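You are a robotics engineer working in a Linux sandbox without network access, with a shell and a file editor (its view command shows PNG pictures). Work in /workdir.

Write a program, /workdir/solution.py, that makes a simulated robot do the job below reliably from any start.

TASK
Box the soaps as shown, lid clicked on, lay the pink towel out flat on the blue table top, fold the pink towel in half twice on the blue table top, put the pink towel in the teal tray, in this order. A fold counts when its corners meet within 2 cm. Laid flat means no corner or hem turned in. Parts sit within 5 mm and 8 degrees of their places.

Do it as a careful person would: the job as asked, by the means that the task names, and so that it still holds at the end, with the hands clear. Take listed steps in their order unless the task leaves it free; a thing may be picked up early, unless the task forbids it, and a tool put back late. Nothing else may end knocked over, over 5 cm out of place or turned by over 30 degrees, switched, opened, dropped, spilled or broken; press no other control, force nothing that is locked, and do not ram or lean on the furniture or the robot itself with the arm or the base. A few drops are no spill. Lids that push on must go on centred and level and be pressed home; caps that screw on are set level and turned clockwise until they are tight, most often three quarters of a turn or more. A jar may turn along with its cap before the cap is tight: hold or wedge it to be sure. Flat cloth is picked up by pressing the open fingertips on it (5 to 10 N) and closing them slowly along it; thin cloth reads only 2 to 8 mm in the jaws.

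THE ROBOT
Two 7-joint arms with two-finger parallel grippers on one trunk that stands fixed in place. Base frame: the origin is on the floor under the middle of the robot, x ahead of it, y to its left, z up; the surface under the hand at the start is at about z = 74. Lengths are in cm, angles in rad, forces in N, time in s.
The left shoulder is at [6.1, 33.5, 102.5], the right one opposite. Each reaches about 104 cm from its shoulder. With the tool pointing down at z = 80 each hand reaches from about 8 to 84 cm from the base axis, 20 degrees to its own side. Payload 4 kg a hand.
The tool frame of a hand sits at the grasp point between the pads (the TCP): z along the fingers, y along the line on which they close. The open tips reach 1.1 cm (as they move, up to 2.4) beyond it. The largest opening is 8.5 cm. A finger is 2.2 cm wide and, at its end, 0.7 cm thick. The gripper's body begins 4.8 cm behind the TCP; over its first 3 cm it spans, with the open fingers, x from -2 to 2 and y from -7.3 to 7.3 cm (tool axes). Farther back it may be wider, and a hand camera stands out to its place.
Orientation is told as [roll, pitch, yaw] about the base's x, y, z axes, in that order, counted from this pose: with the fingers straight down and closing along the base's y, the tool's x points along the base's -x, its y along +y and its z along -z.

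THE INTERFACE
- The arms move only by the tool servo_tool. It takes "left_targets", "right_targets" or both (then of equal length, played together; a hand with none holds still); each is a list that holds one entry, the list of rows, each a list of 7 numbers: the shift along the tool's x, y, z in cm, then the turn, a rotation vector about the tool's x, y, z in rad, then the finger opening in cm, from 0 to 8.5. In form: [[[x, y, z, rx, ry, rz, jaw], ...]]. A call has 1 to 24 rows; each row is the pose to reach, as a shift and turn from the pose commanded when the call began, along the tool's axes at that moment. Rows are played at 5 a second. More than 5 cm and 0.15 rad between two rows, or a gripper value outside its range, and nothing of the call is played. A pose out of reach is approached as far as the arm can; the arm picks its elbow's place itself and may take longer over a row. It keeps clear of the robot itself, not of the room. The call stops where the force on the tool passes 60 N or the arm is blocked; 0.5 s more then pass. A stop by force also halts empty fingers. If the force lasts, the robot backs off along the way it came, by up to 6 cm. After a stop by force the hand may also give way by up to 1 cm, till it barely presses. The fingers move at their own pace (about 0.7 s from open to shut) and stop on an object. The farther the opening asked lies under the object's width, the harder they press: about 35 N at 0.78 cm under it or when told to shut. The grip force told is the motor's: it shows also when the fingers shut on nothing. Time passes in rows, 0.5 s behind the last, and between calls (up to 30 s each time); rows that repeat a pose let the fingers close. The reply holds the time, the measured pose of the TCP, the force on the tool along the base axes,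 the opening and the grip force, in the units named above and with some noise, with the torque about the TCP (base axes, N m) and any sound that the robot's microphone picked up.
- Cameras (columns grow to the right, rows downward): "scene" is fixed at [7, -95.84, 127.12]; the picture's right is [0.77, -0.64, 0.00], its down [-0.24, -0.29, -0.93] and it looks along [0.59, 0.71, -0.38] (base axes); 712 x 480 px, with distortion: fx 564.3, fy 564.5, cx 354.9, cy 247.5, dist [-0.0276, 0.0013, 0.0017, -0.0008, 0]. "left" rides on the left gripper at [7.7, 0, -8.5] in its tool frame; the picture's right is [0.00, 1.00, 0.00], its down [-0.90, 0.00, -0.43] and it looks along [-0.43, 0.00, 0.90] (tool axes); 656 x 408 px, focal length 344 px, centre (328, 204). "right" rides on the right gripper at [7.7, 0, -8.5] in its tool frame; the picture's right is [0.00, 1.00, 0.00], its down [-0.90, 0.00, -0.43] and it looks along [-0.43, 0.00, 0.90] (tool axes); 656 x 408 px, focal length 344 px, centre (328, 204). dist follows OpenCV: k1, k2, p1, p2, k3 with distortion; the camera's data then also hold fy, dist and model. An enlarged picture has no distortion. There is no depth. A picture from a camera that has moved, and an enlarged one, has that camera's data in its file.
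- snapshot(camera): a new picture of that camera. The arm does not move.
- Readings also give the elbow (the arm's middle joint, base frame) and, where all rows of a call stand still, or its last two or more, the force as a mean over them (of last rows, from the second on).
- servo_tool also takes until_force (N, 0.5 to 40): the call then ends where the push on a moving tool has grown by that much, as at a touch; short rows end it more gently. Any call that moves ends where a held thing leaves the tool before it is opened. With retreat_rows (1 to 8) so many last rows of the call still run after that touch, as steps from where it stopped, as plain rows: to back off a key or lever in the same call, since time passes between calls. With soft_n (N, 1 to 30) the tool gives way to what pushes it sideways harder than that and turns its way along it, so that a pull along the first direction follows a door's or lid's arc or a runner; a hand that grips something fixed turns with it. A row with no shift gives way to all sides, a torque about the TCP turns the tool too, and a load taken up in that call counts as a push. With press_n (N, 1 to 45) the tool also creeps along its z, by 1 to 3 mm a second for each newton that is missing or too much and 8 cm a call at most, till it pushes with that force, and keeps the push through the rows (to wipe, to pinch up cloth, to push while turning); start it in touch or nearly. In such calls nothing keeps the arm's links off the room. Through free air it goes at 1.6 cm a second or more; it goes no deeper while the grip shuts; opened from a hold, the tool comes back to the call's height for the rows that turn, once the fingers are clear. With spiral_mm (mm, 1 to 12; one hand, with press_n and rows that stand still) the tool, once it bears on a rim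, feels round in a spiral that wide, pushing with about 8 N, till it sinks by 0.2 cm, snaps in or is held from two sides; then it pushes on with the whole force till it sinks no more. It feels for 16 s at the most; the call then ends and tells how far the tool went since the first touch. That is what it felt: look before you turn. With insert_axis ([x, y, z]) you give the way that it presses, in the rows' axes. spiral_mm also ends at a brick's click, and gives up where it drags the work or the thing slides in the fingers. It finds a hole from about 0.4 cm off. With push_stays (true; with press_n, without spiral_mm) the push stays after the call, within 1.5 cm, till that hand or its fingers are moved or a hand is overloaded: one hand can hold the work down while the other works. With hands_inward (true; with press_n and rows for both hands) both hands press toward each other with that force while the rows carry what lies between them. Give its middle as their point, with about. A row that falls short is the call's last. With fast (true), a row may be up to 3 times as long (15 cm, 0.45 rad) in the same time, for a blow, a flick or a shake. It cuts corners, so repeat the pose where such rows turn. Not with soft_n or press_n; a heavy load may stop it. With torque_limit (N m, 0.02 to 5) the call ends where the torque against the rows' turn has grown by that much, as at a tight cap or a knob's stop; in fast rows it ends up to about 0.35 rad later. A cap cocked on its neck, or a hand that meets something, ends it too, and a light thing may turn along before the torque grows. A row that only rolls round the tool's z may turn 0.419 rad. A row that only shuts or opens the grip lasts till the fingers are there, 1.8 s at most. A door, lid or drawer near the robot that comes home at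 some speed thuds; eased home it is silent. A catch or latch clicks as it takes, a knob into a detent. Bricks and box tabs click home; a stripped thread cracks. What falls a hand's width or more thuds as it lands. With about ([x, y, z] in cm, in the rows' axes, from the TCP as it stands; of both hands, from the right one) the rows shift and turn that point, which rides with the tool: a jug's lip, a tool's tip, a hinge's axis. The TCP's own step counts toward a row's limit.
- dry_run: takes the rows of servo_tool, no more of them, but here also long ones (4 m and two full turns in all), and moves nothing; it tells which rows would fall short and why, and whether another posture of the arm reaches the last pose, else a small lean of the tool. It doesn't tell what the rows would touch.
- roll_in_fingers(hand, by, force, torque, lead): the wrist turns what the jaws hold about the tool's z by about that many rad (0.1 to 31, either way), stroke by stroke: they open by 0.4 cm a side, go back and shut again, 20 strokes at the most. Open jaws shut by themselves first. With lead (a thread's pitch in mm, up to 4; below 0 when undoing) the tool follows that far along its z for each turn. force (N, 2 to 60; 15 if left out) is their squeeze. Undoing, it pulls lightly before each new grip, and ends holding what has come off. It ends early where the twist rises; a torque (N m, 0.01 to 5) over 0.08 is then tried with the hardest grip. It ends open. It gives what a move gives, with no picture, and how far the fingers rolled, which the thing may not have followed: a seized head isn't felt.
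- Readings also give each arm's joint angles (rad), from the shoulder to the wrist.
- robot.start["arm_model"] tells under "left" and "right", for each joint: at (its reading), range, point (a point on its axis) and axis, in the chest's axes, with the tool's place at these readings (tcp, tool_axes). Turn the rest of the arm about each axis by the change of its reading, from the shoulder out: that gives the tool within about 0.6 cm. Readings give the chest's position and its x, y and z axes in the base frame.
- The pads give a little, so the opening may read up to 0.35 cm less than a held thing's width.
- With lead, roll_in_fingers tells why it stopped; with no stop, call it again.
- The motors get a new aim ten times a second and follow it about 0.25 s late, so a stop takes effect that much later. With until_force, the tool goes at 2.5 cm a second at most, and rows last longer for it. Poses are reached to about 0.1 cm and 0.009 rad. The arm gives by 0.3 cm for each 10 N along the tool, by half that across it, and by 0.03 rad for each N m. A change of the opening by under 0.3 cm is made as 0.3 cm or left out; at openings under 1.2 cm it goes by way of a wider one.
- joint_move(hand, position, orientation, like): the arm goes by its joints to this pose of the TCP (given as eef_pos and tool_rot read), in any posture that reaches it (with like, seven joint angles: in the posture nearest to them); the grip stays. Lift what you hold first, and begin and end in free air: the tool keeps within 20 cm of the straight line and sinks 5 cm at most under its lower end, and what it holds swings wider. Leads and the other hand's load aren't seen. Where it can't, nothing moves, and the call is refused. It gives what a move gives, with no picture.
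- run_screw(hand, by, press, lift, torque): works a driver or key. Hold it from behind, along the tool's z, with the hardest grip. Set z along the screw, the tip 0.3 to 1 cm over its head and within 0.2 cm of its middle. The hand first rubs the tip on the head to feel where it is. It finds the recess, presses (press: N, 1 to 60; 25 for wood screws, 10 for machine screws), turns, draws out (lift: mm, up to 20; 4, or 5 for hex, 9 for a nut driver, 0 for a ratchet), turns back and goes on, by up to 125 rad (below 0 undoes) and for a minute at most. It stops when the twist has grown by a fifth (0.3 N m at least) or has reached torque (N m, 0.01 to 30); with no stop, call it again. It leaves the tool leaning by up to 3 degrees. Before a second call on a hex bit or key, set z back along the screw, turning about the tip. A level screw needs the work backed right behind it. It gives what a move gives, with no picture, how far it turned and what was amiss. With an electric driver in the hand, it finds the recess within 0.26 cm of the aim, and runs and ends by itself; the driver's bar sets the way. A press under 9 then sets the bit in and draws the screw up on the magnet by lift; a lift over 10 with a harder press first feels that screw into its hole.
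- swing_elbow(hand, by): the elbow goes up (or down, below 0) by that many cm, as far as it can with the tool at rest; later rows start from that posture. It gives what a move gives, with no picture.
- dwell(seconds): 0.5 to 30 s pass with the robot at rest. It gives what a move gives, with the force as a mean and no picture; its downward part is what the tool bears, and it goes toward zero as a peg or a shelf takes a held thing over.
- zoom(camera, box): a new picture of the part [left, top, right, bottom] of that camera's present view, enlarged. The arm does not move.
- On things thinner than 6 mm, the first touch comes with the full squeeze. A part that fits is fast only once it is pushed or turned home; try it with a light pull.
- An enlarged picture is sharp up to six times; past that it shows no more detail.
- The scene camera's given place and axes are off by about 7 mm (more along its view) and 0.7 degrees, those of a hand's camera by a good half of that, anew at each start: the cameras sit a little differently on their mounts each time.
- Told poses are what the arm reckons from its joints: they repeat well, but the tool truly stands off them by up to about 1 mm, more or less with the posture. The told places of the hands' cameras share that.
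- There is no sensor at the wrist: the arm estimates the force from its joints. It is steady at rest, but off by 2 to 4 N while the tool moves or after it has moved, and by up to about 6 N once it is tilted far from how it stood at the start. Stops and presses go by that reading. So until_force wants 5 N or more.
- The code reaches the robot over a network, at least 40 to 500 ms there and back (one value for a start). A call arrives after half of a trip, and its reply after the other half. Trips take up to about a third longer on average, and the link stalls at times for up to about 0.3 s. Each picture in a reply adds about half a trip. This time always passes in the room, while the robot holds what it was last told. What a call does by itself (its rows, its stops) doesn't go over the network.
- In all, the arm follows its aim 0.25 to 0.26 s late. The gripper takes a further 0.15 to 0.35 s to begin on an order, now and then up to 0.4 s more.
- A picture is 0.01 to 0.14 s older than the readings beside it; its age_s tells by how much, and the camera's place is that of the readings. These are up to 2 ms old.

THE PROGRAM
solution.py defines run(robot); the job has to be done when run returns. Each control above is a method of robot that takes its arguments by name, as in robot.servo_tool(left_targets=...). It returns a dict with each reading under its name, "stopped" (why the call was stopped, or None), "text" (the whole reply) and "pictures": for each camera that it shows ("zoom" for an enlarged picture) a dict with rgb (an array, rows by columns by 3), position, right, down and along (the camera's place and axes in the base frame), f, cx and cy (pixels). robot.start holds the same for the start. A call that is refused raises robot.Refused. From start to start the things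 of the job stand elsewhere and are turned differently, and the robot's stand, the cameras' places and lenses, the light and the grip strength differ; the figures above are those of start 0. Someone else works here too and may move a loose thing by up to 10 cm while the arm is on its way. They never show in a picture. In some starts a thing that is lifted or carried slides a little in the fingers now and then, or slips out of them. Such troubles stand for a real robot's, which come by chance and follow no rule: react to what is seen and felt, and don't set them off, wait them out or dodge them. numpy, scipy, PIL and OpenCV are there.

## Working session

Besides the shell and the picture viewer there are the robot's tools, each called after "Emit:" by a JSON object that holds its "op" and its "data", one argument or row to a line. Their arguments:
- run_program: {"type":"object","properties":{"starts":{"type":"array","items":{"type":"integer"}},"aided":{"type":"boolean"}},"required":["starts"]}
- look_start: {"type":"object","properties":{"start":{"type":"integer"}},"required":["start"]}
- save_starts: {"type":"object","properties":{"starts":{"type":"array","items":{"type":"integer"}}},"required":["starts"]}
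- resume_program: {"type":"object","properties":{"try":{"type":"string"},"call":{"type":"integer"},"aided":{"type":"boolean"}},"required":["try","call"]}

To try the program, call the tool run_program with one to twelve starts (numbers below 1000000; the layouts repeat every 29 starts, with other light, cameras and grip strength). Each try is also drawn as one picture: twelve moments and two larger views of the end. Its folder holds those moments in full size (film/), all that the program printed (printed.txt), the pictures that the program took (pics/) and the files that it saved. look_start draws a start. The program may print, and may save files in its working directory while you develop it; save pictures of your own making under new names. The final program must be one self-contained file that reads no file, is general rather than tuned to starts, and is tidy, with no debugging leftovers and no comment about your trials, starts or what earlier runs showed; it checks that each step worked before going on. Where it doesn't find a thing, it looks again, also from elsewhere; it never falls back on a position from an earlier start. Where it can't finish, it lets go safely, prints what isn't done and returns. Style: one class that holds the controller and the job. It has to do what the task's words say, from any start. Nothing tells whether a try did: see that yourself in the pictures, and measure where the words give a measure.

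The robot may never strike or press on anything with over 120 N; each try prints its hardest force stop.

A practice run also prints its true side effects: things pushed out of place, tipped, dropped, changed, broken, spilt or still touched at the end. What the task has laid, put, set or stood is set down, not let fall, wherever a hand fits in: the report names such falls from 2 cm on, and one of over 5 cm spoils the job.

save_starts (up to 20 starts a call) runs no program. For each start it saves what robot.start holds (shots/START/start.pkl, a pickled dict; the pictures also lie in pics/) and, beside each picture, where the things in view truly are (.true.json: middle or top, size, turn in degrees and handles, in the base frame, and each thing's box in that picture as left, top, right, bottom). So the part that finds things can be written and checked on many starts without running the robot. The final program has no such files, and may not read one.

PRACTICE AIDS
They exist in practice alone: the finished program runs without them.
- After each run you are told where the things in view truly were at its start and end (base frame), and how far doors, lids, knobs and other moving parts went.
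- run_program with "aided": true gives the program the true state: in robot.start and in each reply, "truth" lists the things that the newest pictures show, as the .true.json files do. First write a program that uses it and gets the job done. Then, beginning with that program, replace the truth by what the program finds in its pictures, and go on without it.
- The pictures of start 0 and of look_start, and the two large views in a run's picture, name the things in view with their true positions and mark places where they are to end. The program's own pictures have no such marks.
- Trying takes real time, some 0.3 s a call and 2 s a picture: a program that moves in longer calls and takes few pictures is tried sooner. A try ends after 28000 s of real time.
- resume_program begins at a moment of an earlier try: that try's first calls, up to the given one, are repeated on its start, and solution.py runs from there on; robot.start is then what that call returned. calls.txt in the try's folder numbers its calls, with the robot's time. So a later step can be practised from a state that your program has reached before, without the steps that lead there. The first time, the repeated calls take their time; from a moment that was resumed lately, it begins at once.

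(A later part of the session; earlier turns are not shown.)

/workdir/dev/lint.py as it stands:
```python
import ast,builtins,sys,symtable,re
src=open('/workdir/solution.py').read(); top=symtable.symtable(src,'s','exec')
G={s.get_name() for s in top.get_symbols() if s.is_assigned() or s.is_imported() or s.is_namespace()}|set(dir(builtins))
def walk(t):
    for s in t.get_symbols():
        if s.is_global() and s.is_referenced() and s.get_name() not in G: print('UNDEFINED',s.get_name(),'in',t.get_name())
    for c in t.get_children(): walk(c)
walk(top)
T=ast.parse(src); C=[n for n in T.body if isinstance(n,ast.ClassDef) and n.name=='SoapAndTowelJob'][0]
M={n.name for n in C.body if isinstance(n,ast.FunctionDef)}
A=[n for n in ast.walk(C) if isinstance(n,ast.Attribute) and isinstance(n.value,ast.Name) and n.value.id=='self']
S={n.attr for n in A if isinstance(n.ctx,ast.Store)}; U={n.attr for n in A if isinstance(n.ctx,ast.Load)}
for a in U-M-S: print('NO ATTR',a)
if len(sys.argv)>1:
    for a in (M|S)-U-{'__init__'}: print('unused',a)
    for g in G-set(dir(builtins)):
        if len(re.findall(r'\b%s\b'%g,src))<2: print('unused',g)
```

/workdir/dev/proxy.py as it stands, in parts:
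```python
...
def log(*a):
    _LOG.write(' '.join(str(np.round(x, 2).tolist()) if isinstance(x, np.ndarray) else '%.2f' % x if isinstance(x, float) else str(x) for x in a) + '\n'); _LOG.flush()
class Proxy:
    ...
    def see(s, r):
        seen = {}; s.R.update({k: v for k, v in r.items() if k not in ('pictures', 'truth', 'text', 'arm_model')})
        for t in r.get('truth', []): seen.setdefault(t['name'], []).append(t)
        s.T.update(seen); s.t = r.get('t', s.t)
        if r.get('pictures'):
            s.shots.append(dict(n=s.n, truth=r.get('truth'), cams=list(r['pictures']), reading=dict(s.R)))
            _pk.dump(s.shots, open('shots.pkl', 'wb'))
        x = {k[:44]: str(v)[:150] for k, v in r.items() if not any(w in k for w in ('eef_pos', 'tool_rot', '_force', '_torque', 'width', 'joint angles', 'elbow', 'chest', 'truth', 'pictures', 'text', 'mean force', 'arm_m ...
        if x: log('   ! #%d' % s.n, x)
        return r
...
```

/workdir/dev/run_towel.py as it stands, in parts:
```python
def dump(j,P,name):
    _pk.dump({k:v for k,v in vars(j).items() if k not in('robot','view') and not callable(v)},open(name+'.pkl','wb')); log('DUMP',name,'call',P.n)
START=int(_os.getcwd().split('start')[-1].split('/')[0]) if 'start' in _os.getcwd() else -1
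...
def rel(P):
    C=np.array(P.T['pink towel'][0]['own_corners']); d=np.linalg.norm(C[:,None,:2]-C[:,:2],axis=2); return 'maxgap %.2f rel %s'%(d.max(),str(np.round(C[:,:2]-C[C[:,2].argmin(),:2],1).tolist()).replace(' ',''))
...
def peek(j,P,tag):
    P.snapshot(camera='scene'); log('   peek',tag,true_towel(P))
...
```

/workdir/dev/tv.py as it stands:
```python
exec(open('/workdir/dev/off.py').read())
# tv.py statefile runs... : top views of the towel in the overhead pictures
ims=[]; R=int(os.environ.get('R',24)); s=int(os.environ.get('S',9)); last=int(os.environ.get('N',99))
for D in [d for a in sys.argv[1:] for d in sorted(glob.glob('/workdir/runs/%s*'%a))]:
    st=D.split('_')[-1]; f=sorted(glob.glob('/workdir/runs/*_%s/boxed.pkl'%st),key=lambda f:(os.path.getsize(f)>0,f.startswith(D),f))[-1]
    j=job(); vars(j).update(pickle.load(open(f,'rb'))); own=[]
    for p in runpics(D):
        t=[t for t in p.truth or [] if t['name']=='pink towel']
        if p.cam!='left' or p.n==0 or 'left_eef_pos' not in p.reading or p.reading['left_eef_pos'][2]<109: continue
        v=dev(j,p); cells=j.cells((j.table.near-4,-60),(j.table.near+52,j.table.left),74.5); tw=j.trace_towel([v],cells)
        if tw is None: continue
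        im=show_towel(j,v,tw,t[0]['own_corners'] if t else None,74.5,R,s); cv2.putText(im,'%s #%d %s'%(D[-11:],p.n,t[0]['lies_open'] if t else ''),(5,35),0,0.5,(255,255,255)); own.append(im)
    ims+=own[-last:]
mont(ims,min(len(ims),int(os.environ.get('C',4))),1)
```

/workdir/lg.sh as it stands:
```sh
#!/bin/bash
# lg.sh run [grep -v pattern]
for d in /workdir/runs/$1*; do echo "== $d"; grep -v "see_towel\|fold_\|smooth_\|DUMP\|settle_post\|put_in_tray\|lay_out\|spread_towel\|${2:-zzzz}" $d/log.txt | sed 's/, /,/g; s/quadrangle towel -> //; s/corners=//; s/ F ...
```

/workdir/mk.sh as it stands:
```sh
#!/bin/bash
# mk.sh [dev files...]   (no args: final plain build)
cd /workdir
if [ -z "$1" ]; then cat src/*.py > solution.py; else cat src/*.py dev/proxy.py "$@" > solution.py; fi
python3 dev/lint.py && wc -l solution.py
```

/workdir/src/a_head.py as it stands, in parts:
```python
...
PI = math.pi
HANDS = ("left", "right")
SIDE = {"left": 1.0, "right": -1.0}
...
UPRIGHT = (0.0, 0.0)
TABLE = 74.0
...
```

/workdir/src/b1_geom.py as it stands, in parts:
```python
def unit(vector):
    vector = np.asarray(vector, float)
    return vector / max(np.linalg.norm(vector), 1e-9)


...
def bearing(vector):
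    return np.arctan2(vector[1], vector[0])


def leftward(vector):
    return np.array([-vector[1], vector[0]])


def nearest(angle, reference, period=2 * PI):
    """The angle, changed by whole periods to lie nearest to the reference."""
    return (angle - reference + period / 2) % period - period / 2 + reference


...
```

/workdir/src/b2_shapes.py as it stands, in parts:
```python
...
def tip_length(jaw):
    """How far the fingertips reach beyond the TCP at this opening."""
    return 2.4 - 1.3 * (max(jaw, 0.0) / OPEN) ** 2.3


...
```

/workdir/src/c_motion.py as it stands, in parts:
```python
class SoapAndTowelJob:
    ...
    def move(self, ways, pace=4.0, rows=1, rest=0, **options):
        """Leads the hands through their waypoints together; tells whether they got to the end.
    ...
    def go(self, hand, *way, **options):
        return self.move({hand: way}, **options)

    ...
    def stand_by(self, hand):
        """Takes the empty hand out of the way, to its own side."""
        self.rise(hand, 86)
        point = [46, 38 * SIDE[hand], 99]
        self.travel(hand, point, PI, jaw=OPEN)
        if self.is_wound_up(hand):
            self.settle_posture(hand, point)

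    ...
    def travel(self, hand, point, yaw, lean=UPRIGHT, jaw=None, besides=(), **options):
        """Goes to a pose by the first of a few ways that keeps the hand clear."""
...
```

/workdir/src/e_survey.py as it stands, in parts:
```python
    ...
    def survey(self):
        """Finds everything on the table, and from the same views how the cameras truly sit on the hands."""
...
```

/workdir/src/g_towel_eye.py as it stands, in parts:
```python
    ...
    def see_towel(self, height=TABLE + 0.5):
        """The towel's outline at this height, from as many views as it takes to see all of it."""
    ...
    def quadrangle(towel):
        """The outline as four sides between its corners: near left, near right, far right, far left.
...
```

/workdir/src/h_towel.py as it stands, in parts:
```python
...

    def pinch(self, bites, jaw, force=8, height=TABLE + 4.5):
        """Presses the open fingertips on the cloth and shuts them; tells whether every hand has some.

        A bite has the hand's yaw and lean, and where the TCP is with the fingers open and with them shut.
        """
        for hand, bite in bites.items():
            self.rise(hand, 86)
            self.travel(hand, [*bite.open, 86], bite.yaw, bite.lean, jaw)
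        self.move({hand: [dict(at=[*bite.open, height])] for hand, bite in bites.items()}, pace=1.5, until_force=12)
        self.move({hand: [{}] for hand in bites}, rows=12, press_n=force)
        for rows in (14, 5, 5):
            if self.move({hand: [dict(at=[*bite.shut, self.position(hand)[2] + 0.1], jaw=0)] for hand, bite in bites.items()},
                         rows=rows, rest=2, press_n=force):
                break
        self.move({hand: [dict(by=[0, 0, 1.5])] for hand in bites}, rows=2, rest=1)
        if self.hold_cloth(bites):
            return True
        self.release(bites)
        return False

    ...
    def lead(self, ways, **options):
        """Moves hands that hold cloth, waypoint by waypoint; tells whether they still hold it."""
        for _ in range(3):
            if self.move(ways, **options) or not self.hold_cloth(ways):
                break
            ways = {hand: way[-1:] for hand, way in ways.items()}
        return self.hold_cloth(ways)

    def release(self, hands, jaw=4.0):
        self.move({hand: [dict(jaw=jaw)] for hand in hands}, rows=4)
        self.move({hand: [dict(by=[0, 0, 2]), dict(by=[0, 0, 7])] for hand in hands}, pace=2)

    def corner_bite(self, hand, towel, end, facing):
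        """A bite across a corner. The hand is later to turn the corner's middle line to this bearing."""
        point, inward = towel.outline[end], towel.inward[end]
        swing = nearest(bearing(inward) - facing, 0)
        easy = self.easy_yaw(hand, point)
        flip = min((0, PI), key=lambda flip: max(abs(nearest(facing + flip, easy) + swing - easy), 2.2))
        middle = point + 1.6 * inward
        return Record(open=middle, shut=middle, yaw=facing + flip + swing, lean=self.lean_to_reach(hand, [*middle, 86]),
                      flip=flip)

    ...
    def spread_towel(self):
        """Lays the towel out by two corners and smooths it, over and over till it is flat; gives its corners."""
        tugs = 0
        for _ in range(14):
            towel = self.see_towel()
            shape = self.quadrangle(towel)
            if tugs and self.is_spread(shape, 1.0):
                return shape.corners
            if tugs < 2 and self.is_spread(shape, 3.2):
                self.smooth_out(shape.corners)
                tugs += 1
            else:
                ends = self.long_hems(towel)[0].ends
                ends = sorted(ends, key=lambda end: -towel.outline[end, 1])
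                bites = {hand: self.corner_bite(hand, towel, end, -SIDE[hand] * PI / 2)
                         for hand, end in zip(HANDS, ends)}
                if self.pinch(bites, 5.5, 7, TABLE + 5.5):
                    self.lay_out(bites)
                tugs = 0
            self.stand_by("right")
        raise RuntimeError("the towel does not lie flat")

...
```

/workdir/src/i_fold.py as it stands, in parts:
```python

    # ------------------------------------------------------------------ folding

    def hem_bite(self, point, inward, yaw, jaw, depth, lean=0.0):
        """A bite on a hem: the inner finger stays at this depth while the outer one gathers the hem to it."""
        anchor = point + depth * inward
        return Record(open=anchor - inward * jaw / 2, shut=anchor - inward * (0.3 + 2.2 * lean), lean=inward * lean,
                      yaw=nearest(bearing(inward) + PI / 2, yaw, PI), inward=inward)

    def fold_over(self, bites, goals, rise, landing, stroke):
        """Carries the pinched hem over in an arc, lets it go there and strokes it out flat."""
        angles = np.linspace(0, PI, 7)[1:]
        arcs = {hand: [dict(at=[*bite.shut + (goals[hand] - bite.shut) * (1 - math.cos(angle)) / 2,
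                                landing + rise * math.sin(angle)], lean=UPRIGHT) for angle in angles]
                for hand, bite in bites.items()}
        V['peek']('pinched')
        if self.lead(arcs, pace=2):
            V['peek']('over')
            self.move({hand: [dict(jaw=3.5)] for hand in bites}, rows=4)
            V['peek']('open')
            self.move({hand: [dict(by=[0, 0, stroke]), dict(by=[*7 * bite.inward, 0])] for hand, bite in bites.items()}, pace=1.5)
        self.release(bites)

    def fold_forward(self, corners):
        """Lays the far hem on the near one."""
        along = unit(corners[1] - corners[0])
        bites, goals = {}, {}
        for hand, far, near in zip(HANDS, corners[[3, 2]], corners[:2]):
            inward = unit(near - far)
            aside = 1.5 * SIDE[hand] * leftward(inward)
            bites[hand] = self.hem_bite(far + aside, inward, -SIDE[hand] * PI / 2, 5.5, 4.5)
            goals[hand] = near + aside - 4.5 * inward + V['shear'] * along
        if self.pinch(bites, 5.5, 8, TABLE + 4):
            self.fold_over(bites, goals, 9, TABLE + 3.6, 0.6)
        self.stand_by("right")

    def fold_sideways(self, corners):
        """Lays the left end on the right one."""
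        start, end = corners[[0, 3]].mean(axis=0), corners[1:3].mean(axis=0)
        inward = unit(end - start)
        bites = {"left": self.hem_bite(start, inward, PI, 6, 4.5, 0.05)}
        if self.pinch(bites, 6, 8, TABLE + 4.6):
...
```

```bash
cd /workdir; ./lg.sh 031
```

```text
== /workdir/runs/031_start0
#36 94s install grid [0,0,0.40] -> None 
#51 121s install soap [3.30,0,0.90] -> None 
#70 159s install soap [-3.30,0,0.90] -> None 
 #81 185s slide lid(73.19,43.01,74.00 y97.6 t0 m1.00 v1.00) -> None 
 #93 209s look_round  -> None 
 #108 248s slide lid(70.87,42.14,75.65 y89.3 t34 m0.86 v1.00) -> None 
   ! #122 {'stopped': 'stopped in row 3 (left hand): the held thing left the tool; the commanded pose is now the measured one','stopped in row 3 (left hand)': 'the held thing left the tool; the comman
 #130 296s look_round  -> None 
   ! #150 {'the left tool went since the first touch': '[-0.31,-0.56,0.0]'}
   ! #157 {'the left tool went since the first touch': '[-0.23,-0.58,0.0]'}
   ! #164 {'the left tool went since the first touch': '[0.46,-0.26,0.0]'}
   ! #171 {'the left tool went since the first touch': '[0.47,-0.28,0.0]'}
 #183 466s look_round  -> None 
 #187 477s look_round  -> None 
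 #191 488s look_round  -> None 
 #195 500s look_round  -> None 
Traceback (most recent call last):
  File "solution.py",line 1382,in run
    STAGES(j,P,stage)
    ~~~~~~^^^^^^^^^^^
  File "solution.py",line 1389,in STAGES
    j.survey(); j.stand_by('right'); j.box_soaps(); j.make_room(); dump(j,P,'boxed')
                                     ~~~~~~~~~~~^^
  File "solution.py",line 875,in box_soaps
    self.install(name,seat)
    ~~~~~~~~~~~~^^^^^^^^^^^^
  File "solution.py",line 1344,in g
    try: r = f(*a,**k)
             ~^^^^^^^^^
  File "solution.py",line 894,in install
    raise RuntimeError(f"the {name} does not sit in its place")
RuntimeError: the lid does not sit in its place

END 20:19:05 499.50 707.53
== /workdir/runs/031_start5
#34 82s install grid [0,0,0.40] -> None 
   ! #41 {'stopped': 'stopped in row 3 (left hand): the held thing left the tool; the commanded pose is now the measured one','stopped in row 3 (left hand)': 'the held thing left the tool; the command
 #49 107s look_round  -> None 
   ! #58 {'stopped': 'stopped in row 3 (left hand): the held thing left the tool; the commanded pose is now the measured one','stopped in row 3 (left hand)': 'the held thing left the tool; the command
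 #66 142s look_round  -> None 
#84 180s install soap [3.30,0,0.90] -> None 
   ! #92 {'stopped': 'stopped in row 8 (left hand): the held thing left the tool; the commanded pose is now the measured one','stopped in row 8 (left hand)': 'the held thing left the tool; the command
 #101 207s look_round  -> None 
#118 244s install soap [-3.30,0,0.90] -> None 
 #128 262s slide lid(73.62,22.56,74.00 y102.3 t0 m1.00 v1.00) -> None 
   ! #144 {'heard': 'snap'}
#146 297s install lid [0,0,1.20] -> None 
 #167 333s park_box  -> None 
#167 333s make_room  -> None lane 5.7 near 39.2 far 72.8 dish(56.2,37.5,74.0 y0 t0) grid(56.1,37.5,74.4 y0 t0) soap(59.4,37.4,74.9 y180 t0) soap(52.8,37.3,74.9 y0 t0) lid(56.2,37.5,75.2 y-180 t0)
      TRUE [[67.8,-2.4,74.3],[62.2,-14.2,74.3],[61.4,-19.4,74.5],[54.4,6.9,75.8]] top 80.7 open 0.31
 #170 338s {[[53.9,7.1],[48.5,-10.7],[60.8,-19.8],[67.8,-2.0]] gaps=[0.0,0.8,0.0,0.0] stray=3.49 bends=[1.5,0.3,1.4,0.8] sides=[18.6,15.3,19.1,16.6]} 
   ! #176 {'stopped': 'stopped in row 3 (right hand): the held thing left the tool; the commanded pose is now the measured one','stopped in row 3 (right hand)': 'the held thing left the tool; the comm
 #178 373s pinch  -> False l [54.0,5.7,86.5,4.2] w4.03 r [60.3,-18.4,89.8,2.4] w4.00
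      TRUE [[67.8,-2.4,74.3],[62.2,-14.1,74.3],[62.8,-18.3,74.3],[55.3,6.9,76.1]] top 80.8 open 0.31
 #181 379s {[[55.0,6.9],[48.5,-10.2],[62.3,-18.7],[67.8,-1.9]] gaps=[0.3,0.8,0.0,0.0] stray=3.22 bends=[2.2,0.3,1.3,0.8] sides=[18.3,16.2,17.7,15.5]} 
   ! #186 {'stopped': 'stopped in row 2 (left hand): the held thing left the tool; the commanded pose is now the measured one','stopped in row 2 (left hand)': 'the held thing left the tool; the comman
 #188 402s pinch  -> True l [54.7,5.4,77.4,4.1] w0.25 r [61.6,-17.2,77.9,2.4] w0.65
      TRUE [[42.0,21.9,74.3],[46.0,-15.4,74.7],[74.2,-12.8,75.0],[71.4,23.8,74.3]] top 75.3 open 0.98
 #211 446s {[[41.8,22.0],[45.9,-15.8],[74.8,-13.3],[71.8,24.1]] gaps=[0.3,0.3,0.4,0.6] stray=1.53 bends=[1.4,1.5,1.5,1.3] sides=[38.1,29.0,37.5,30.1]} 
      TRUE [[42.7,22.1,74.3],[45.9,-15.1,74.7],[74.9,-13.2,74.3],[72.3,24.7,74.3]] top 74.7 open 1.0
 #222 471s {[[42.5,22.2],[45.9,-15.6],[75.4,-13.4],[72.6,24.8]] gaps=[0.5,0.5,0.5,0.4] stray=1.00 bends=[1.3,1.4,1.4,1.3] sides=[37.9,29.5,38.3,30.3]} 
 #228 493s pinch  -> True l [68.5,22.9,77.4,4.8] w0.43 r [71.0,-12.2,77.3,1.6] w0.40
   peek pinched TRUE [[43.2,22.5,74.3],[45.9,-15.0,74.7],[71.2,-13.1,75.0],[68.4,24.0,75.0]] top 76.7 open 0.94
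   peek over TRUE [[43.6,22.1,74.3],[47.7,-15.4,74.8],[50.6,-15.6,75.3],[47.1,21.2,75.2]] top 76.9 open 0.5
   peek open TRUE [[43.4,22.0,74.3],[47.7,-15.4,74.8],[51.9,-15.5,75.8],[48.4,21.2,75.6]] top 76.8 open 0.5
      TRUE [[43.4,22.0,74.3],[47.6,-15.4,74.4],[46.8,-16.0,75.0],[43.0,20.6,75.7]] top 75.9 open 0.51
#241 516s {[[42.8,21.9],[46.8,-16.4],[61.1,-13.5],[57.7,23.4]] gaps=[0.8,0.4,0.6,0.6] stray=0.90 bends=[1.1,1.4,1.0,1.3] sides=[38.5,14.6,37.1,15.0]} 
 #246 532s pinch  -> True l [50.6,18.8,78.0,3.2] w0.72 r [46.1,-38.0,99.0,3.1] w8.50
   peek pinched TRUE [[44.9,22.1,74.7],[47.5,-15.0,74.4],[46.7,-15.6,75.0],[43.3,19.7,78.6]] top 79.1 open 0.49
   peek over TRUE [[47.8,-5.8,76.6],[47.5,-15.0,74.3],[46.7,-15.5,75.0],[47.4,-13.2,79.4]] top 79.9 open 0.27
   peek open TRUE [[46.9,-11.0,80.0],[47.5,-15.0,74.4],[46.7,-15.6,75.0],[47.2,-13.6,79.3]] top 80.1 open 0.27
      TRUE [[46.8,-14.2,76.1],[47.5,-15.0,74.3],[46.7,-15.6,74.8],[46.8,-15.6,75.4]] top 77.2 open 0.27
#256 551s {[[44.5,3.9],[46.6,-16.0],[61.7,-13.6],[59.5,4.9]] gaps=[0.4,0.4,0.2,0.6] stray=0.70 bends=[1.4,1.3,1.5,1.2] sides=[20.0,15.2,18.7,15.1]} 
maxgap 1.40 rel [[-0.7,0.8],[0.0,0.0],[-0.8,-0.6],[-0.7,-0.6]]
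 #262 570s pinch  -> True l [46.0,38.0,99.0,3.1] w8.53 r [53.8,-12.2,78.3,3.2] w0.83
   peek pinched TRUE [[46.9,-14.1,78.0],[48.6,-14.9,75.5],[48.5,-15.5,76.0],[48.2,-15.6,76.5]] top 80.2 open 0.24
   peek laid TRUE [[73.9,-39.1,79.2],[75.3,-36.8,77.3],[75.5,-37.1,79.4],[75.0,-38.1,79.6]] top 80.6 open 0.24
TRUE [[73.8,-39.3,79.5],[75.3,-36.8,77.1],[75.6,-37.5,79.2],[74.9,-38.7,79.7]] top 79.7 open 0.25 maxgap 2.92 rel [[-1.5,-2.5],[0.0,0.0],[0.3,-0.7],[-0.4,-1.9]]
END 20:26:52 597.90 1175.62
== /workdir/runs/031_start6
#33 71s install grid [0,0,0.40] -> None 
   ! #41 {'stopped': 'stopped in row 17 (left hand): the held thing left the tool; the commanded pose is now the measured one','stopped in row 17 (left hand)': 'the held thing left the tool; the comma
 #50 96s look_round  -> None 
#67 127s install soap [3.30,0,0.90] -> None 
#82 150s install soap [-3.30,0,0.90] -> None 
   ! #97 {'heard': 'snap'}
#99 180s install lid [0,0,1.20] -> None 
 #120 210s park_box  -> None 
#120 210s make_room  -> None lane 0.3 near 34.2 far 67.8 dish(51.2,32.0,74.0 y-180 t0) grid(51.3,31.9,74.4 y180 t0) soap(48.1,32.1,74.9 y0 t0) soap(54.3,32.0,74.9 y180 t0) lid(51.2,32.0,75.2 y180 t0)
      TRUE [[67.4,-3.8,74.5],[61.8,-15.5,74.3],[61.1,-20.6,74.5],[54.7,5.4,76.2]] top 80.7 open 0.3
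 #123 214s {[[54.8,6.0],[48.3,-11.8],[60.1,-20.8],[67.5,-3.2]] gaps=[0.5,0.8,0.0,0.0] stray=3.05 bends=[2.0,0.4,1.3,0.8] sides=[18.9,14.9,19.1,15.7]} 
 #129 238s pinch  -> True l [54.1,4.1,77.6,4.3] w0.24 r [60.1,-19.4,77.9,2.4] w0.36
      TRUE [[37.3,17.3,74.3],[40.1,-20.2,74.8],[68.3,-17.8,74.3],[66.9,17.5,74.3]] top 75.8 open 0.97
 #151 280s {[[37.1,17.4],[40.1,-20.5],[69.0,-17.9],[67.2,18.0]] gaps=[0.3,0.3,0.6,0.6] stray=1.61 bends=[1.4,1.4,1.3,1.3] sides=[38.0,29.0,35.9,30.0]} 
      TRUE [[37.9,17.7,74.3],[39.7,-19.7,74.8],[68.4,-18.1,74.3],[67.5,19.0,74.3]] top 75.3 open 0.99
 #164 305s {[[37.6,17.7],[39.6,-19.8],[68.9,-18.1],[67.8,19.3]] gaps=[0.2,0.4,0.5,0.5] stray=1.19 bends=[1.5,1.4,1.4,1.3] sides=[37.6,29.3,37.4,30.2]} 
 #170 324s pinch  -> True l [63.6,17.6,77.8,4.8] w0.40 r [64.6,-16.8,77.9,1.6] w0.43
   peek pinched TRUE [[38.4,18.1,74.3],[39.8,-19.5,74.8],[64.7,-18.1,75.9],[63.7,18.6,75.4]] top 77.1 open 0.92
   peek over TRUE [[37.4,17.8,74.3],[39.1,-19.3,74.8],[44.2,-20.1,75.7],[42.3,16.6,75.2]] top 77.4 open 0.47
   peek open TRUE [[37.0,17.6,74.3],[39.0,-19.3,74.8],[45.1,-20.0,76.0],[43.7,16.5,76.6]] top 77.7 open 0.46
      TRUE [[37.0,17.6,74.3],[39.0,-19.3,74.5],[36.8,-18.9,75.3],[35.2,15.1,75.8]] top 76.3 open 0.5
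#183 345s {[[34.9,15.2],[36.5,-19.1],[52.1,-19.8],[50.4,18.6]] gaps=[0.4,0.4,0.4,0.4] stray=1.71 bends=[1.0,1.4,1.4,1.4] sides=[34.4,15.6,38.5,15.9]} 
 #188 359s pinch  -> True l [42.9,12.9,78.1,3.2] w0.65 r [45.9,-38.0,99.0,3.1] w8.52
   peek pinched TRUE [[39.3,15.7,76.9],[39.1,-19.3,74.5],[36.8,-18.9,75.3],[36.0,14.2,78.3]] top 79.3 open 0.46
   peek over TRUE [[39.7,-11.3,77.2],[39.1,-19.3,74.5],[37.0,-19.0,75.6],[37.9,-17.2,79.5]] top 80.6 open 0.26
   peek open TRUE [[38.4,-14.7,79.7],[39.1,-18.7,74.5],[36.9,-18.4,75.4],[37.5,-17.6,78.9]] top 80.2 open 0.27
      TRUE [[38.3,-18.2,76.5],[39.0,-18.7,74.3],[36.9,-18.5,74.3],[37.3,-19.3,74.9]] top 78.4 open 0.27
#198 374s {[[37.8,0.1],[36.5,-19.5],[51.8,-19.2],[52.6,-0.2]] gaps=[0.5,0.8,0.3,0.6] stray=0.69 bends=[1.2,1.1,1.4,1.2] sides=[19.7,15.4,19.0,14.8]} 
maxgap 2.11 rel [[-0.7,0.5],[0.0,0.0],[-2.1,0.2],[-1.7,-0.6]]
 #204 390s pinch  -> True l [46.1,38.0,99.1,3.1] w8.52 r [44.3,-16.4,78.8,3.1] w0.53
   peek pinched TRUE [[38.5,-16.5,78.9],[39.3,-18.3,74.5],[37.1,-18.2,75.0],[38.4,-18.6,76.9]] top 78.9 open 0.26
   peek laid TRUE [[45.5,-40.3,79.5],[46.5,-19.2,74.5],[44.2,-20.6,74.3],[46.6,-47.6,76.1]] top 79.5 open 0.35
TRUE [[44.0,-41.3,76.2],[46.5,-19.2,74.5],[44.2,-20.6,74.3],[46.5,-47.4,75.5]] top 79.2 open 0.36 maxgap 28.20 rel [[-0.2,-20.7],[2.3,1.4],[0.0,0.0],[2.3,-26.8]]
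END 20:20:42 407.60 806.45
== /workdir/runs/031_start7
#35 83s install grid [0,0,0.40] -> None 
#50 109s install soap [3.30,0,0.90] -> None 
#66 140s install soap [-3.30,0,0.90] -> None 
 #71 149s look_round  -> None 
 #85 183s slide lid(74.16,32.60,74.00 y117.2 t0 m1.00 v1.00) -> None 
   ! #100 {'heard': 'snap'}
#102 220s install lid [0,0,1.20] -> None 
 #126 259s park_box  -> None 
#126 259s make_room  -> None lane 7.7 near 34.2 far 67.8 dish(51.3,39.5,74.0 y180 t0) grid(51.3,39.4,74.4 y180 t0) soap(54.7,39.6,74.9 y0 t0) soap(48.1,39.6,74.9 y180 t0) lid(51.3,39.5,75.2 y0 t0)
      TRUE [[62.4,-0.2,74.4],[57.2,-12.0,74.3],[58.2,-15.5,75.3],[49.7,8.7,75.0]] top 80.3 open 0.28
 #129 265s {[[48.2,8.5],[43.4,-9.0],[57.7,-15.6],[62.7,1.8]] gaps=[0.0,1.0,0.6,0.6] stray=2.81 bends=[0.9,0.3,2.2,0.4] sides=[18.2,15.7,18.1,16.0]} 
   ! #134 {'stopped': 'stopped in row 13 (left hand): the held thing left the tool; the commanded pose is now the measured one','stopped in row 13 (left hand)': 'the held thing left the tool; the comm
 #136 294s pinch  -> True l [60.7,0.8,77.9,3.1] w0.41 r [45.4,-0.9,78.1,2.9] w0.63
   ! #140 {'stopped': 'stopped in row 4 (left hand): the held thing left the tool; the commanded pose is now the measured one','stopped in row 4 (left hand)': 'the held thing left the tool; the comman
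      TRUE [[52.9,-8.0,74.3],[61.9,-6.2,74.2],[57.5,-18.3,74.3],[55.7,-11.7,76.3]] top 81.3 open 0.24
 #150 332s {[[53.0,-0.6],[42.0,-8.1],[65.9,-19.1],[68.4,-8.3]] gaps=[0.0,1.3,0.8,0.4] stray=4.52 bends=[0.5,1.3,1.5,1.2] sides=[13.2,26.3,11.1,17.2]} 
   ! #156 {'stopped': 'stopped in row 3 (right hand): the held thing left the tool; the commanded pose is now the measured one','stopped in row 3 (right hand)': 'the held thing left the tool; the comm
 #158 358s pinch  -> False l [61.8,-1.6,88.0,4.0] w4.00 r [58.4,-17.3,90.0,4.1] w4.03
      TRUE [[53.0,-7.8,74.3],[60.7,-5.5,74.2],[56.9,-17.7,74.3],[58.5,-12.8,76.8]] top 80.8 open 0.25
 #161 364s {[[51.9,0.4],[42.0,-8.0],[63.2,-17.8],[68.1,-5.2]] gaps=[0.8,1.2,0.0,0.1] stray=4.77 bends=[0.5,1.2,0.8,1.3] sides=[13.0,23.4,13.6,17.1]} 
   ! #166 {'stopped': 'stopped in row 12 (left hand): the held thing left the tool; the commanded pose is now the measured one','stopped in row 12 (left hand)': 'the held thing left the tool; the comm
 #170 394s pinch  -> False l [44.8,-7.7,86.6,3.1] w4.03 r [63.4,-16.4,89.9,2.3] w3.96
      TRUE [[52.8,-8.8,74.3],[60.8,-5.4,74.3],[58.3,-16.0,74.3],[58.7,-12.7,76.8]] top 80.6 open 0.24
 #173 398s {[[50.7,-0.5],[41.7,-8.8],[66.4,-16.7],[68.1,-4.8]] gaps=[1.3,1.0,1.0,0.2] stray=3.97 bends=[0.5,1.6,1.4,1.4] sides=[12.2,26.0,12.0,18.0]} 
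   ! #178 {'stopped': 'stopped in row 4 (left hand): the held thing left the tool; the commanded pose is now the measured one','stopped in row 4 (left hand)': 'the held thing left the tool; the comman
 #180 419s pinch  -> True l [44.3,-8.5,77.5,3.2] w0.63 r [64.8,-14.9,80.9,2.7] w0.22
      TRUE [[59.2,16.1,74.9],[44.7,14.0,74.7],[51.6,-14.4,74.3],[58.9,-3.6,74.3]] top 77.5 open 0.55
 #202 465s {[[44.5,14.0],[51.4,-14.7],[63.9,-11.7],[68.3,22.9]] gaps=[0.2,0.3,0.4,1.1] stray=4.10 bends=[1.5,1.3,1.0,1.2] sides=[29.6,12.9,34.9,25.3]} 
 #210 492s pinch  -> False l [46.1,13.2,86.7,2.6] w4.00 r [52.4,-13.1,89.9,4.1] w4.03
      TRUE [[59.3,15.9,74.9],[44.2,14.0,74.8],[50.6,-13.6,74.3],[58.8,-3.6,74.3]] top 77.5 open 0.55
 #213 497s {[[43.9,14.2],[50.6,-14.0],[63.9,-11.3],[67.9,23.1]] gaps=[0.4,0.4,0.5,0.9] stray=4.35 bends=[1.6,1.2,0.8,1.3] sides=[29.0,13.6,34.6,25.6]} 
   ! #218 {'stopped': 'stopped in row 2 (left hand): the held thing left the tool; the commanded pose is now the measured one','stopped in row 2 (left hand)': 'the held thing left the tool; the comman
   ! #220 {'stopped': 'stopped in row 3 (right hand): the held thing left the tool; the commanded pose is now the measured one','stopped in row 3 (right hand)': 'the held thing left the tool; the comm
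 #222 525s pinch  -> False l [45.7,13.3,86.7,2.6] w4.03 r [51.8,-12.5,90.0,4.0] w4.00
      TRUE [[59.4,15.9,74.9],[44.0,14.4,74.5],[50.3,-13.1,74.3],[58.8,-3.6,74.3]] top 77.5 open 0.55
 #225 530s {[[43.7,14.6],[50.1,-13.8],[63.6,-11.0],[68.3,23.0]] gaps=[0.5,0.3,0.7,1.1] stray=4.46 bends=[1.5,1.4,0.7,1.2] sides=[29.2,13.8,34.3,26.0]} 
 #231 554s pinch  -> True l [45.4,13.4,77.6,2.6] w0.37 r [68.9,13.9,77.9,3.2] w0.93
      TRUE [[61.2,2.0,75.2],[65.8,23.8,74.5],[37.6,18.5,74.3],[43.8,-3.2,75.1]] top 77.3 open 0.76
 #248 593s {[[37.2,18.5],[43.5,-11.4],[69.9,-2.2],[66.1,24.2]] gaps=[0.3,0.2,0.0,0.5] stray=3.72 bends=[1.4,1.4,1.1,1.5] sides=[30.5,28.0,26.6,29.4]} 
 #254 619s pinch  -> True l [65.0,22.4,77.4,4.1] w0.44 r [62.8,-6.5,77.8,2.2] w0.78
      TRUE [[60.5,-3.5,76.1],[68.1,20.9,74.4],[39.1,16.0,74.3],[46.2,-5.5,75.1]] top 78.9 open 0.75
 #272 655s {[[38.8,16.2],[46.1,-13.6],[65.8,-11.1],[68.3,21.1]] gaps=[0.5,0.2,1.5,0.2] stray=3.38 bends=[1.3,1.3,0.6,1.5] sides=[30.6,19.8,32.4,29.9]} 
 #278 679s pinch  -> True l [67.1,19.8,77.6,4.0] w0.44 r [65.0,-9.8,77.9,2.2] w1.11
      TRUE [[60.4,-1.9,75.7],[67.2,20.5,74.7],[38.2,17.0,74.3],[46.1,-3.3,75.0]] top 78.8 open 0.75
 #294 714s {[[37.9,17.1],[45.2,-11.8],[70.0,-3.9],[67.4,20.6]] gaps=[0.5,0.5,0.9,0.2] stray=4.11 bends=[1.3,1.1,0.7,1.5] sides=[29.9,26.0,24.6,29.6]} 
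   ! #300 {'stopped': 'stopped in row 3 (right hand): the held thing left the tool; the commanded pose is now the measured one','stopped in row 3 (right hand)': 'the held thing left the tool; the comm
 #302 743s pinch  -> False l [66.4,19.3,86.5,4.0] w4.00 r [61.6,-9.5,89.8,1.8] w4.00
      TRUE [[61.4,-1.7,75.0],[66.9,21.4,74.8],[38.2,17.0,74.3],[46.1,-3.3,75.0]] top 77.7 open 0.78
 #305 749s {[[37.9,17.1],[45.1,-11.9],[70.9,-4.2],[67.3,21.4]] gaps=[0.3,0.4,0.6,0.4] stray=3.72 bends=[1.4,1.1,0.9,1.5] sides=[29.8,26.9,25.9,29.7]} 
 #313 778s pinch  -> False l [66.1,20.0,86.6,4.2] w4.00 r [65.3,-8.4,89.2,2.1] w3.96
      TRUE [[62.7,-0.9,75.0],[67.9,21.8,74.8],[39.7,17.9,74.3],[46.1,-3.0,74.9]] top 77.7 open 0.77
 #316 784s {[[39.5,17.9],[44.9,-11.7],[72.1,-3.7],[68.4,22.0]] gaps=[0.4,0.6,0.4,0.5] stray=3.55 bends=[1.3,0.9,1.0,1.5] sides=[30.1,28.3,26.0,29.2]} 
   ! #322 {'stopped': 'stopped in row 3 (right hand): the held thing left the tool; the commanded pose is now the measured one','stopped in row 3 (right hand)': 'the held thing left the tool; the comm
 #324 810s pinch  -> False l [67.1,20.5,86.6,4.0] w4.03 r [66.3,-7.6,89.7,2.0] w3.96
      TRUE [[63.1,-0.2,74.9],[68.4,22.2,74.6],[40.3,18.4,74.3],[46.3,-2.5,74.9]] top 78.0 open 0.75
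 #327 816s {[[40.1,18.4],[45.2,-10.9],[72.2,-3.2],[68.8,22.7]] gaps=[0.3,0.5,0.6,0.5] stray=3.15 bends=[1.4,1.1,0.9,1.6] sides=[29.7,28.1,26.0,29.1]} 
   ! #333 {'stopped': 'stopped in row 3 (right hand): the held thing left the tool; the commanded pose is now the measured one','stopped in row 3 (right hand)': 'the held thing left the tool; the comm
 #335 842s pinch  -> False l [67.4,21.2,86.5,4.0] w4.00 r [66.7,-6.6,89.8,2.1] w4.00
      TRUE [[63.5,0.5,74.8],[68.8,22.9,74.5],[40.5,18.8,74.3],[46.6,-1.8,74.8]] top 78.0 open 0.75
 #338 848s {[[40.2,18.9],[45.5,-10.0],[72.5,-2.9],[68.9,23.1]] gaps=[0.5,0.3,0.4,0.4] stray=3.03 bends=[1.3,1.2,1.0,1.5] sides=[29.4,27.9,26.2,29.0]} 
   ! #344 {'stopped': 'stopped in row 3 (right hand): the held thing left the tool; the commanded pose is now the measured one','stopped in row 3 (right hand)': 'the held thing left the tool; the comm
 #346 876s pinch  -> False l [67.8,21.5,86.4,4.0] w4.03 r [67.3,-6.0,89.7,2.0] w4.00
Traceback (most recent call last):
  File "solution.py",line 1382,in run
    STAGES(j,P,stage)
    ~~~~~~^^^^^^^^^^^
  File "solution.py",line 1391,in STAGES
  File "solution.py",line 1344,in g
    try: r = f(*a,**k)
             ~^^^^^^^^^
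RuntimeError: the towel does not lie flat

END 20:38:12 878.90 1854.85
```

```bash
cd /workdir && S=7 R=26 C=5 python3 - <<'E'
import sys,os
sys.argv=['x','031_start7']
s=open('dev/tv.py').read().replace("ims+=own[-last:]","ims+=own[:10]")
exec(s)
E
```

```text
(no output)
```

View /workdir/tmp/m.png

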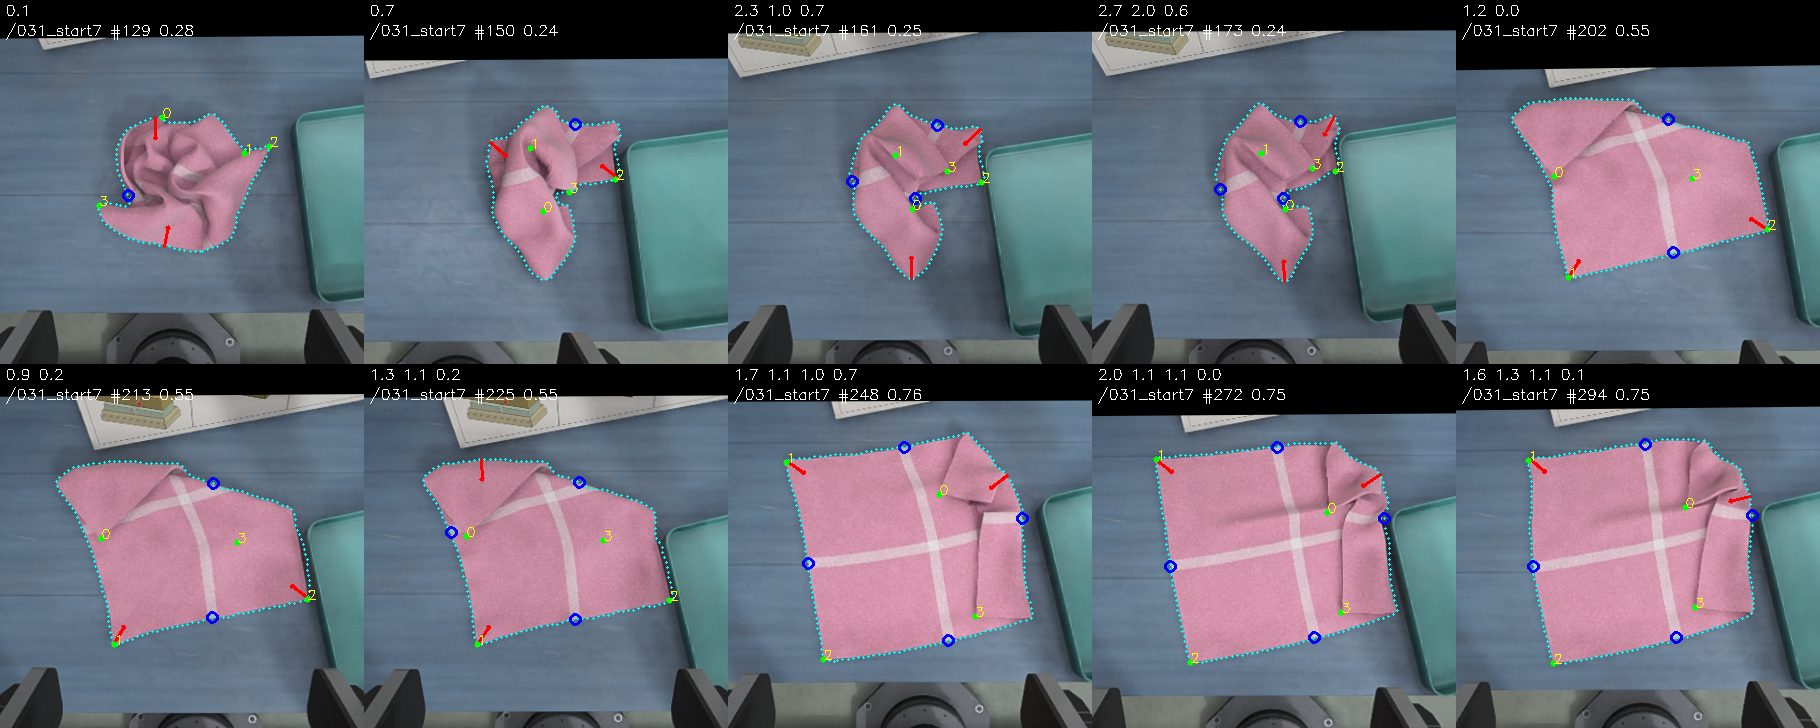

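```bash
cd /workdir
python3 - <<'E'
open('src/i_fold.py','w').write('''
    # ------------------------------------------------------------------ folding

    @staticmethod
    def hem_bite(point, inward, yaw, depth, lean):
        """A bite on a hem: the inner finger stays at this depth while the outer one scoops the hem up against it."""
        anchor, jaw = point + depth * inward, depth + 2.2
        open_, shut = (anchor - inward * (tip_length(gap) * math.sin(lean) + gap / 2 * math.cos(lean)) for gap in (jaw, 0.5))
        return Record(open=open_, shut=shut, jaw=jaw, lean=inward * lean, inward=inward,
                      yaw=nearest(bearing(inward) + PI / 2, yaw, PI))

    def fold_over(self, bites, goals, rise, landing, v):
        """Carries the pinched hem over in an arc, lets it go there and strokes it out flat."""
        arcs = {hand: [dict(at=[*bite.shut + (goals[hand] - bite.shut) * share, landing + rise * math.sin(PI * share)],
                            lean=bite.lean * (1 - share)) for share in np.linspace(0, 1, 9)[1:]]
                for hand, bite in bites.items()}
        V['peek']('pinched')
        if self.lead(arcs, pace=2):
            V['peek']('over')
            self.move({hand: [dict(jaw=v['open'])] for hand in bites}, rows=4, rest=2)
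            V['peek']('open')
            self.move({hand: [dict(by=[0, 0, v['up']]), dict(by=[*v['sweep'] * bite.inward, v['up2']])] for hand, bite in bites.items()}, pace=1.5)
        self.release(bites)

    def fold_forward(self, corners):
        """Lays the far hem on the near one."""
        along, v = unit(corners[1] - corners[0]), V['f1']
        bites, goals = {}, {}
        for hand, far, near in zip(HANDS, corners[[3, 2]], corners[:2]):
            inward = unit(near - far)
            aside = 1.6 * SIDE[hand] * leftward(inward)
            bites[hand] = self.hem_bite(far + aside, inward, -SIDE[hand] * PI / 2, v['d'], v['lean'])
            goals[hand] = near + aside - v['d'] * inward + V['shear'] * along
        held = self.pinch(bites, v['f'], TABLE + 4.5)
        if held:
            self.fold_over(bites, goals, 9, TABLE + 3.7, v)
        self.stand_by("right")
        return held

    def fold_sideways(self, corners):
        """Lays the left end on the right one."""
        start, end, v = corners[[0, 3]].mean(axis=0), corners[1:3].mean(axis=0), V['f2']
        inward = unit(end - start)
        bites = {"left": self.hem_bite(start, inward, PI, v['d'], v['lean'])}
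        if self.pinch(bites, v['f'], TABLE + 5.2):
            self.fold_over(bites, {"left": end - (v['d'] + v['short']) * inward}, 12, TABLE + 4.8, v)
            return True
''')
s=open('src/h_towel.py').read()
s=s.replace("def pinch(self, bites, jaw, force=8, height=TABLE + 4.5):","def pinch(self, bites, force, height):").replace("bite.lean, jaw)","bite.lean, bite.jaw)")
s=s.replace("self.pinch(bites, 5.5, 7, TABLE + 5.5)","self.pinch(bites, 7, TABLE + 5.5)").replace("flip=flip)","flip=flip, jaw=5.5)")
s=s.replace("for rows in (14, 5, 5):","for rows in (int(min(bite.jaw for bite in bites.values()) / 0.37), 5, 5):")
open('src/h_towel.py','w').write(s)
s=open('dev/proxy.py').read()
s=s.replace("        if x: log('   ! #%d' % s.n, x)","        if x: log('   ! #%d' % s.n, x['stopped'][11:70] if 'stopped' in x else x)")
open('dev/proxy.py','w').write(s)
open('dev/s_b.py','w').write('''def S(d,lean,f=8,open=5,up=0.6,sweep=3,up2=2,short=1.35): return dict(locals())
V=[dict(f1=S(2.3,.1),f2=S(2.8,.2)),dict(f1=S(2.8,.15),f2=S(3.3,.25,12)),dict(f1=S(2.3,.25),f2=S(2.8,.35,12)),dict(f1=S(3.8,.1,8,3.5,1.2,6,.5),f2=S(4.3,.15,10,3.5,1.2,6,.5))][START//29%4]
V['shear']=0.9
TV=[(3.5,.3,10,7.3),(3.0,.5,18,7.3),(3.0,.5,18,3),(4,.45,15,4),(2.5,.6,15,4)]
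def C(P): return np.array(P.T['pink towel'][0]['own_corners'])
def STAGES(j,P,stage):
    V['peek']=lambda tag: peek(j,P,tag)
    j.survey(); j.stand_by('right'); j.lane=-3; dump(j,P,'boxed')
    f=j.see_towel; n=[0]
    def g(*a):
        n[0]+=1
        if n[0]>14: raise RuntimeError('enough')
        return f(*a)
    j.see_towel=g
    c=j.spread_towel(); dump(j,P,'flat')
    for k in range(3):
        if j.fold_forward(c): break
        c=j.quadrangle(j.see_towel()).corners
    for k in range(3):
        c=j.quadrangle(j.see_towel(75.1)).corners; dump(j,P,'half')
        if j.fold_sideways(c): break
    for k in range(4):
        c=j.quadrangle(j.see_towel(75.6)).corners; log('QUARTER',rel(P)); dump(j,P,'quarter%d'%k)
        if np.ptp(C(P)[:,:2],axis=0).max()>6: break
        d,lean,f_,off=tv=TV[(k+START//29)%5]; log('TRANSFER',tv)
        e=unit(c[2]-c[1]); u=leftward(e); b={'right':j.hem_bite(c[1]+off*e,u,PI,d,lean)}
        j.stand_by('left')
        if j.pinch(b,f_,TABLE+6.2):
            peek(j,P,'pinched'); p=b['right'].shut
            j.lead({'right':[dict(by=[*3*u,8]),dict(by=[*4*u,13],lean=UPRIGHT)]},pace=2); peek(j,P,'hang')
            j.lead({'right':[dict(at=[*p+u*a,z],lean=u*l) for a,z,l in ((15,98,0),(13,92,0),(6,85,lean/2),(0,79,lean))]},pace=2); peek(j,P,'laid')
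            j.go('right',dict(jaw=5),rows=4,rest=2); j.go('right',dict(by=[*-1.5*u,2]),dict(by=[0,0,7]),pace=1.5)
        j.stand_by('right')
    c=j.quadrangle(j.see_towel(75.6)).corners; log('QUARTER',rel(P))
    p=c[1]+2.5*unit(c[3]-c[1]); j.travel('left',[*p,86],PI,jaw=0); j.go('left',dict(at=[*p,80]),pace=2); j.go('left',{},rows=12,press_n=3); peek(j,P,'press')
    j.go('left',dict(by=[0,-2,0]),pace=0.4,press_n=3); j.go('left',dict(by=[0,0,6])); peek(j,P,'tugged')
''')
E
./mk.sh dev/run_towel.py dev/s_b.py
```

```text
1402 solution.py
```

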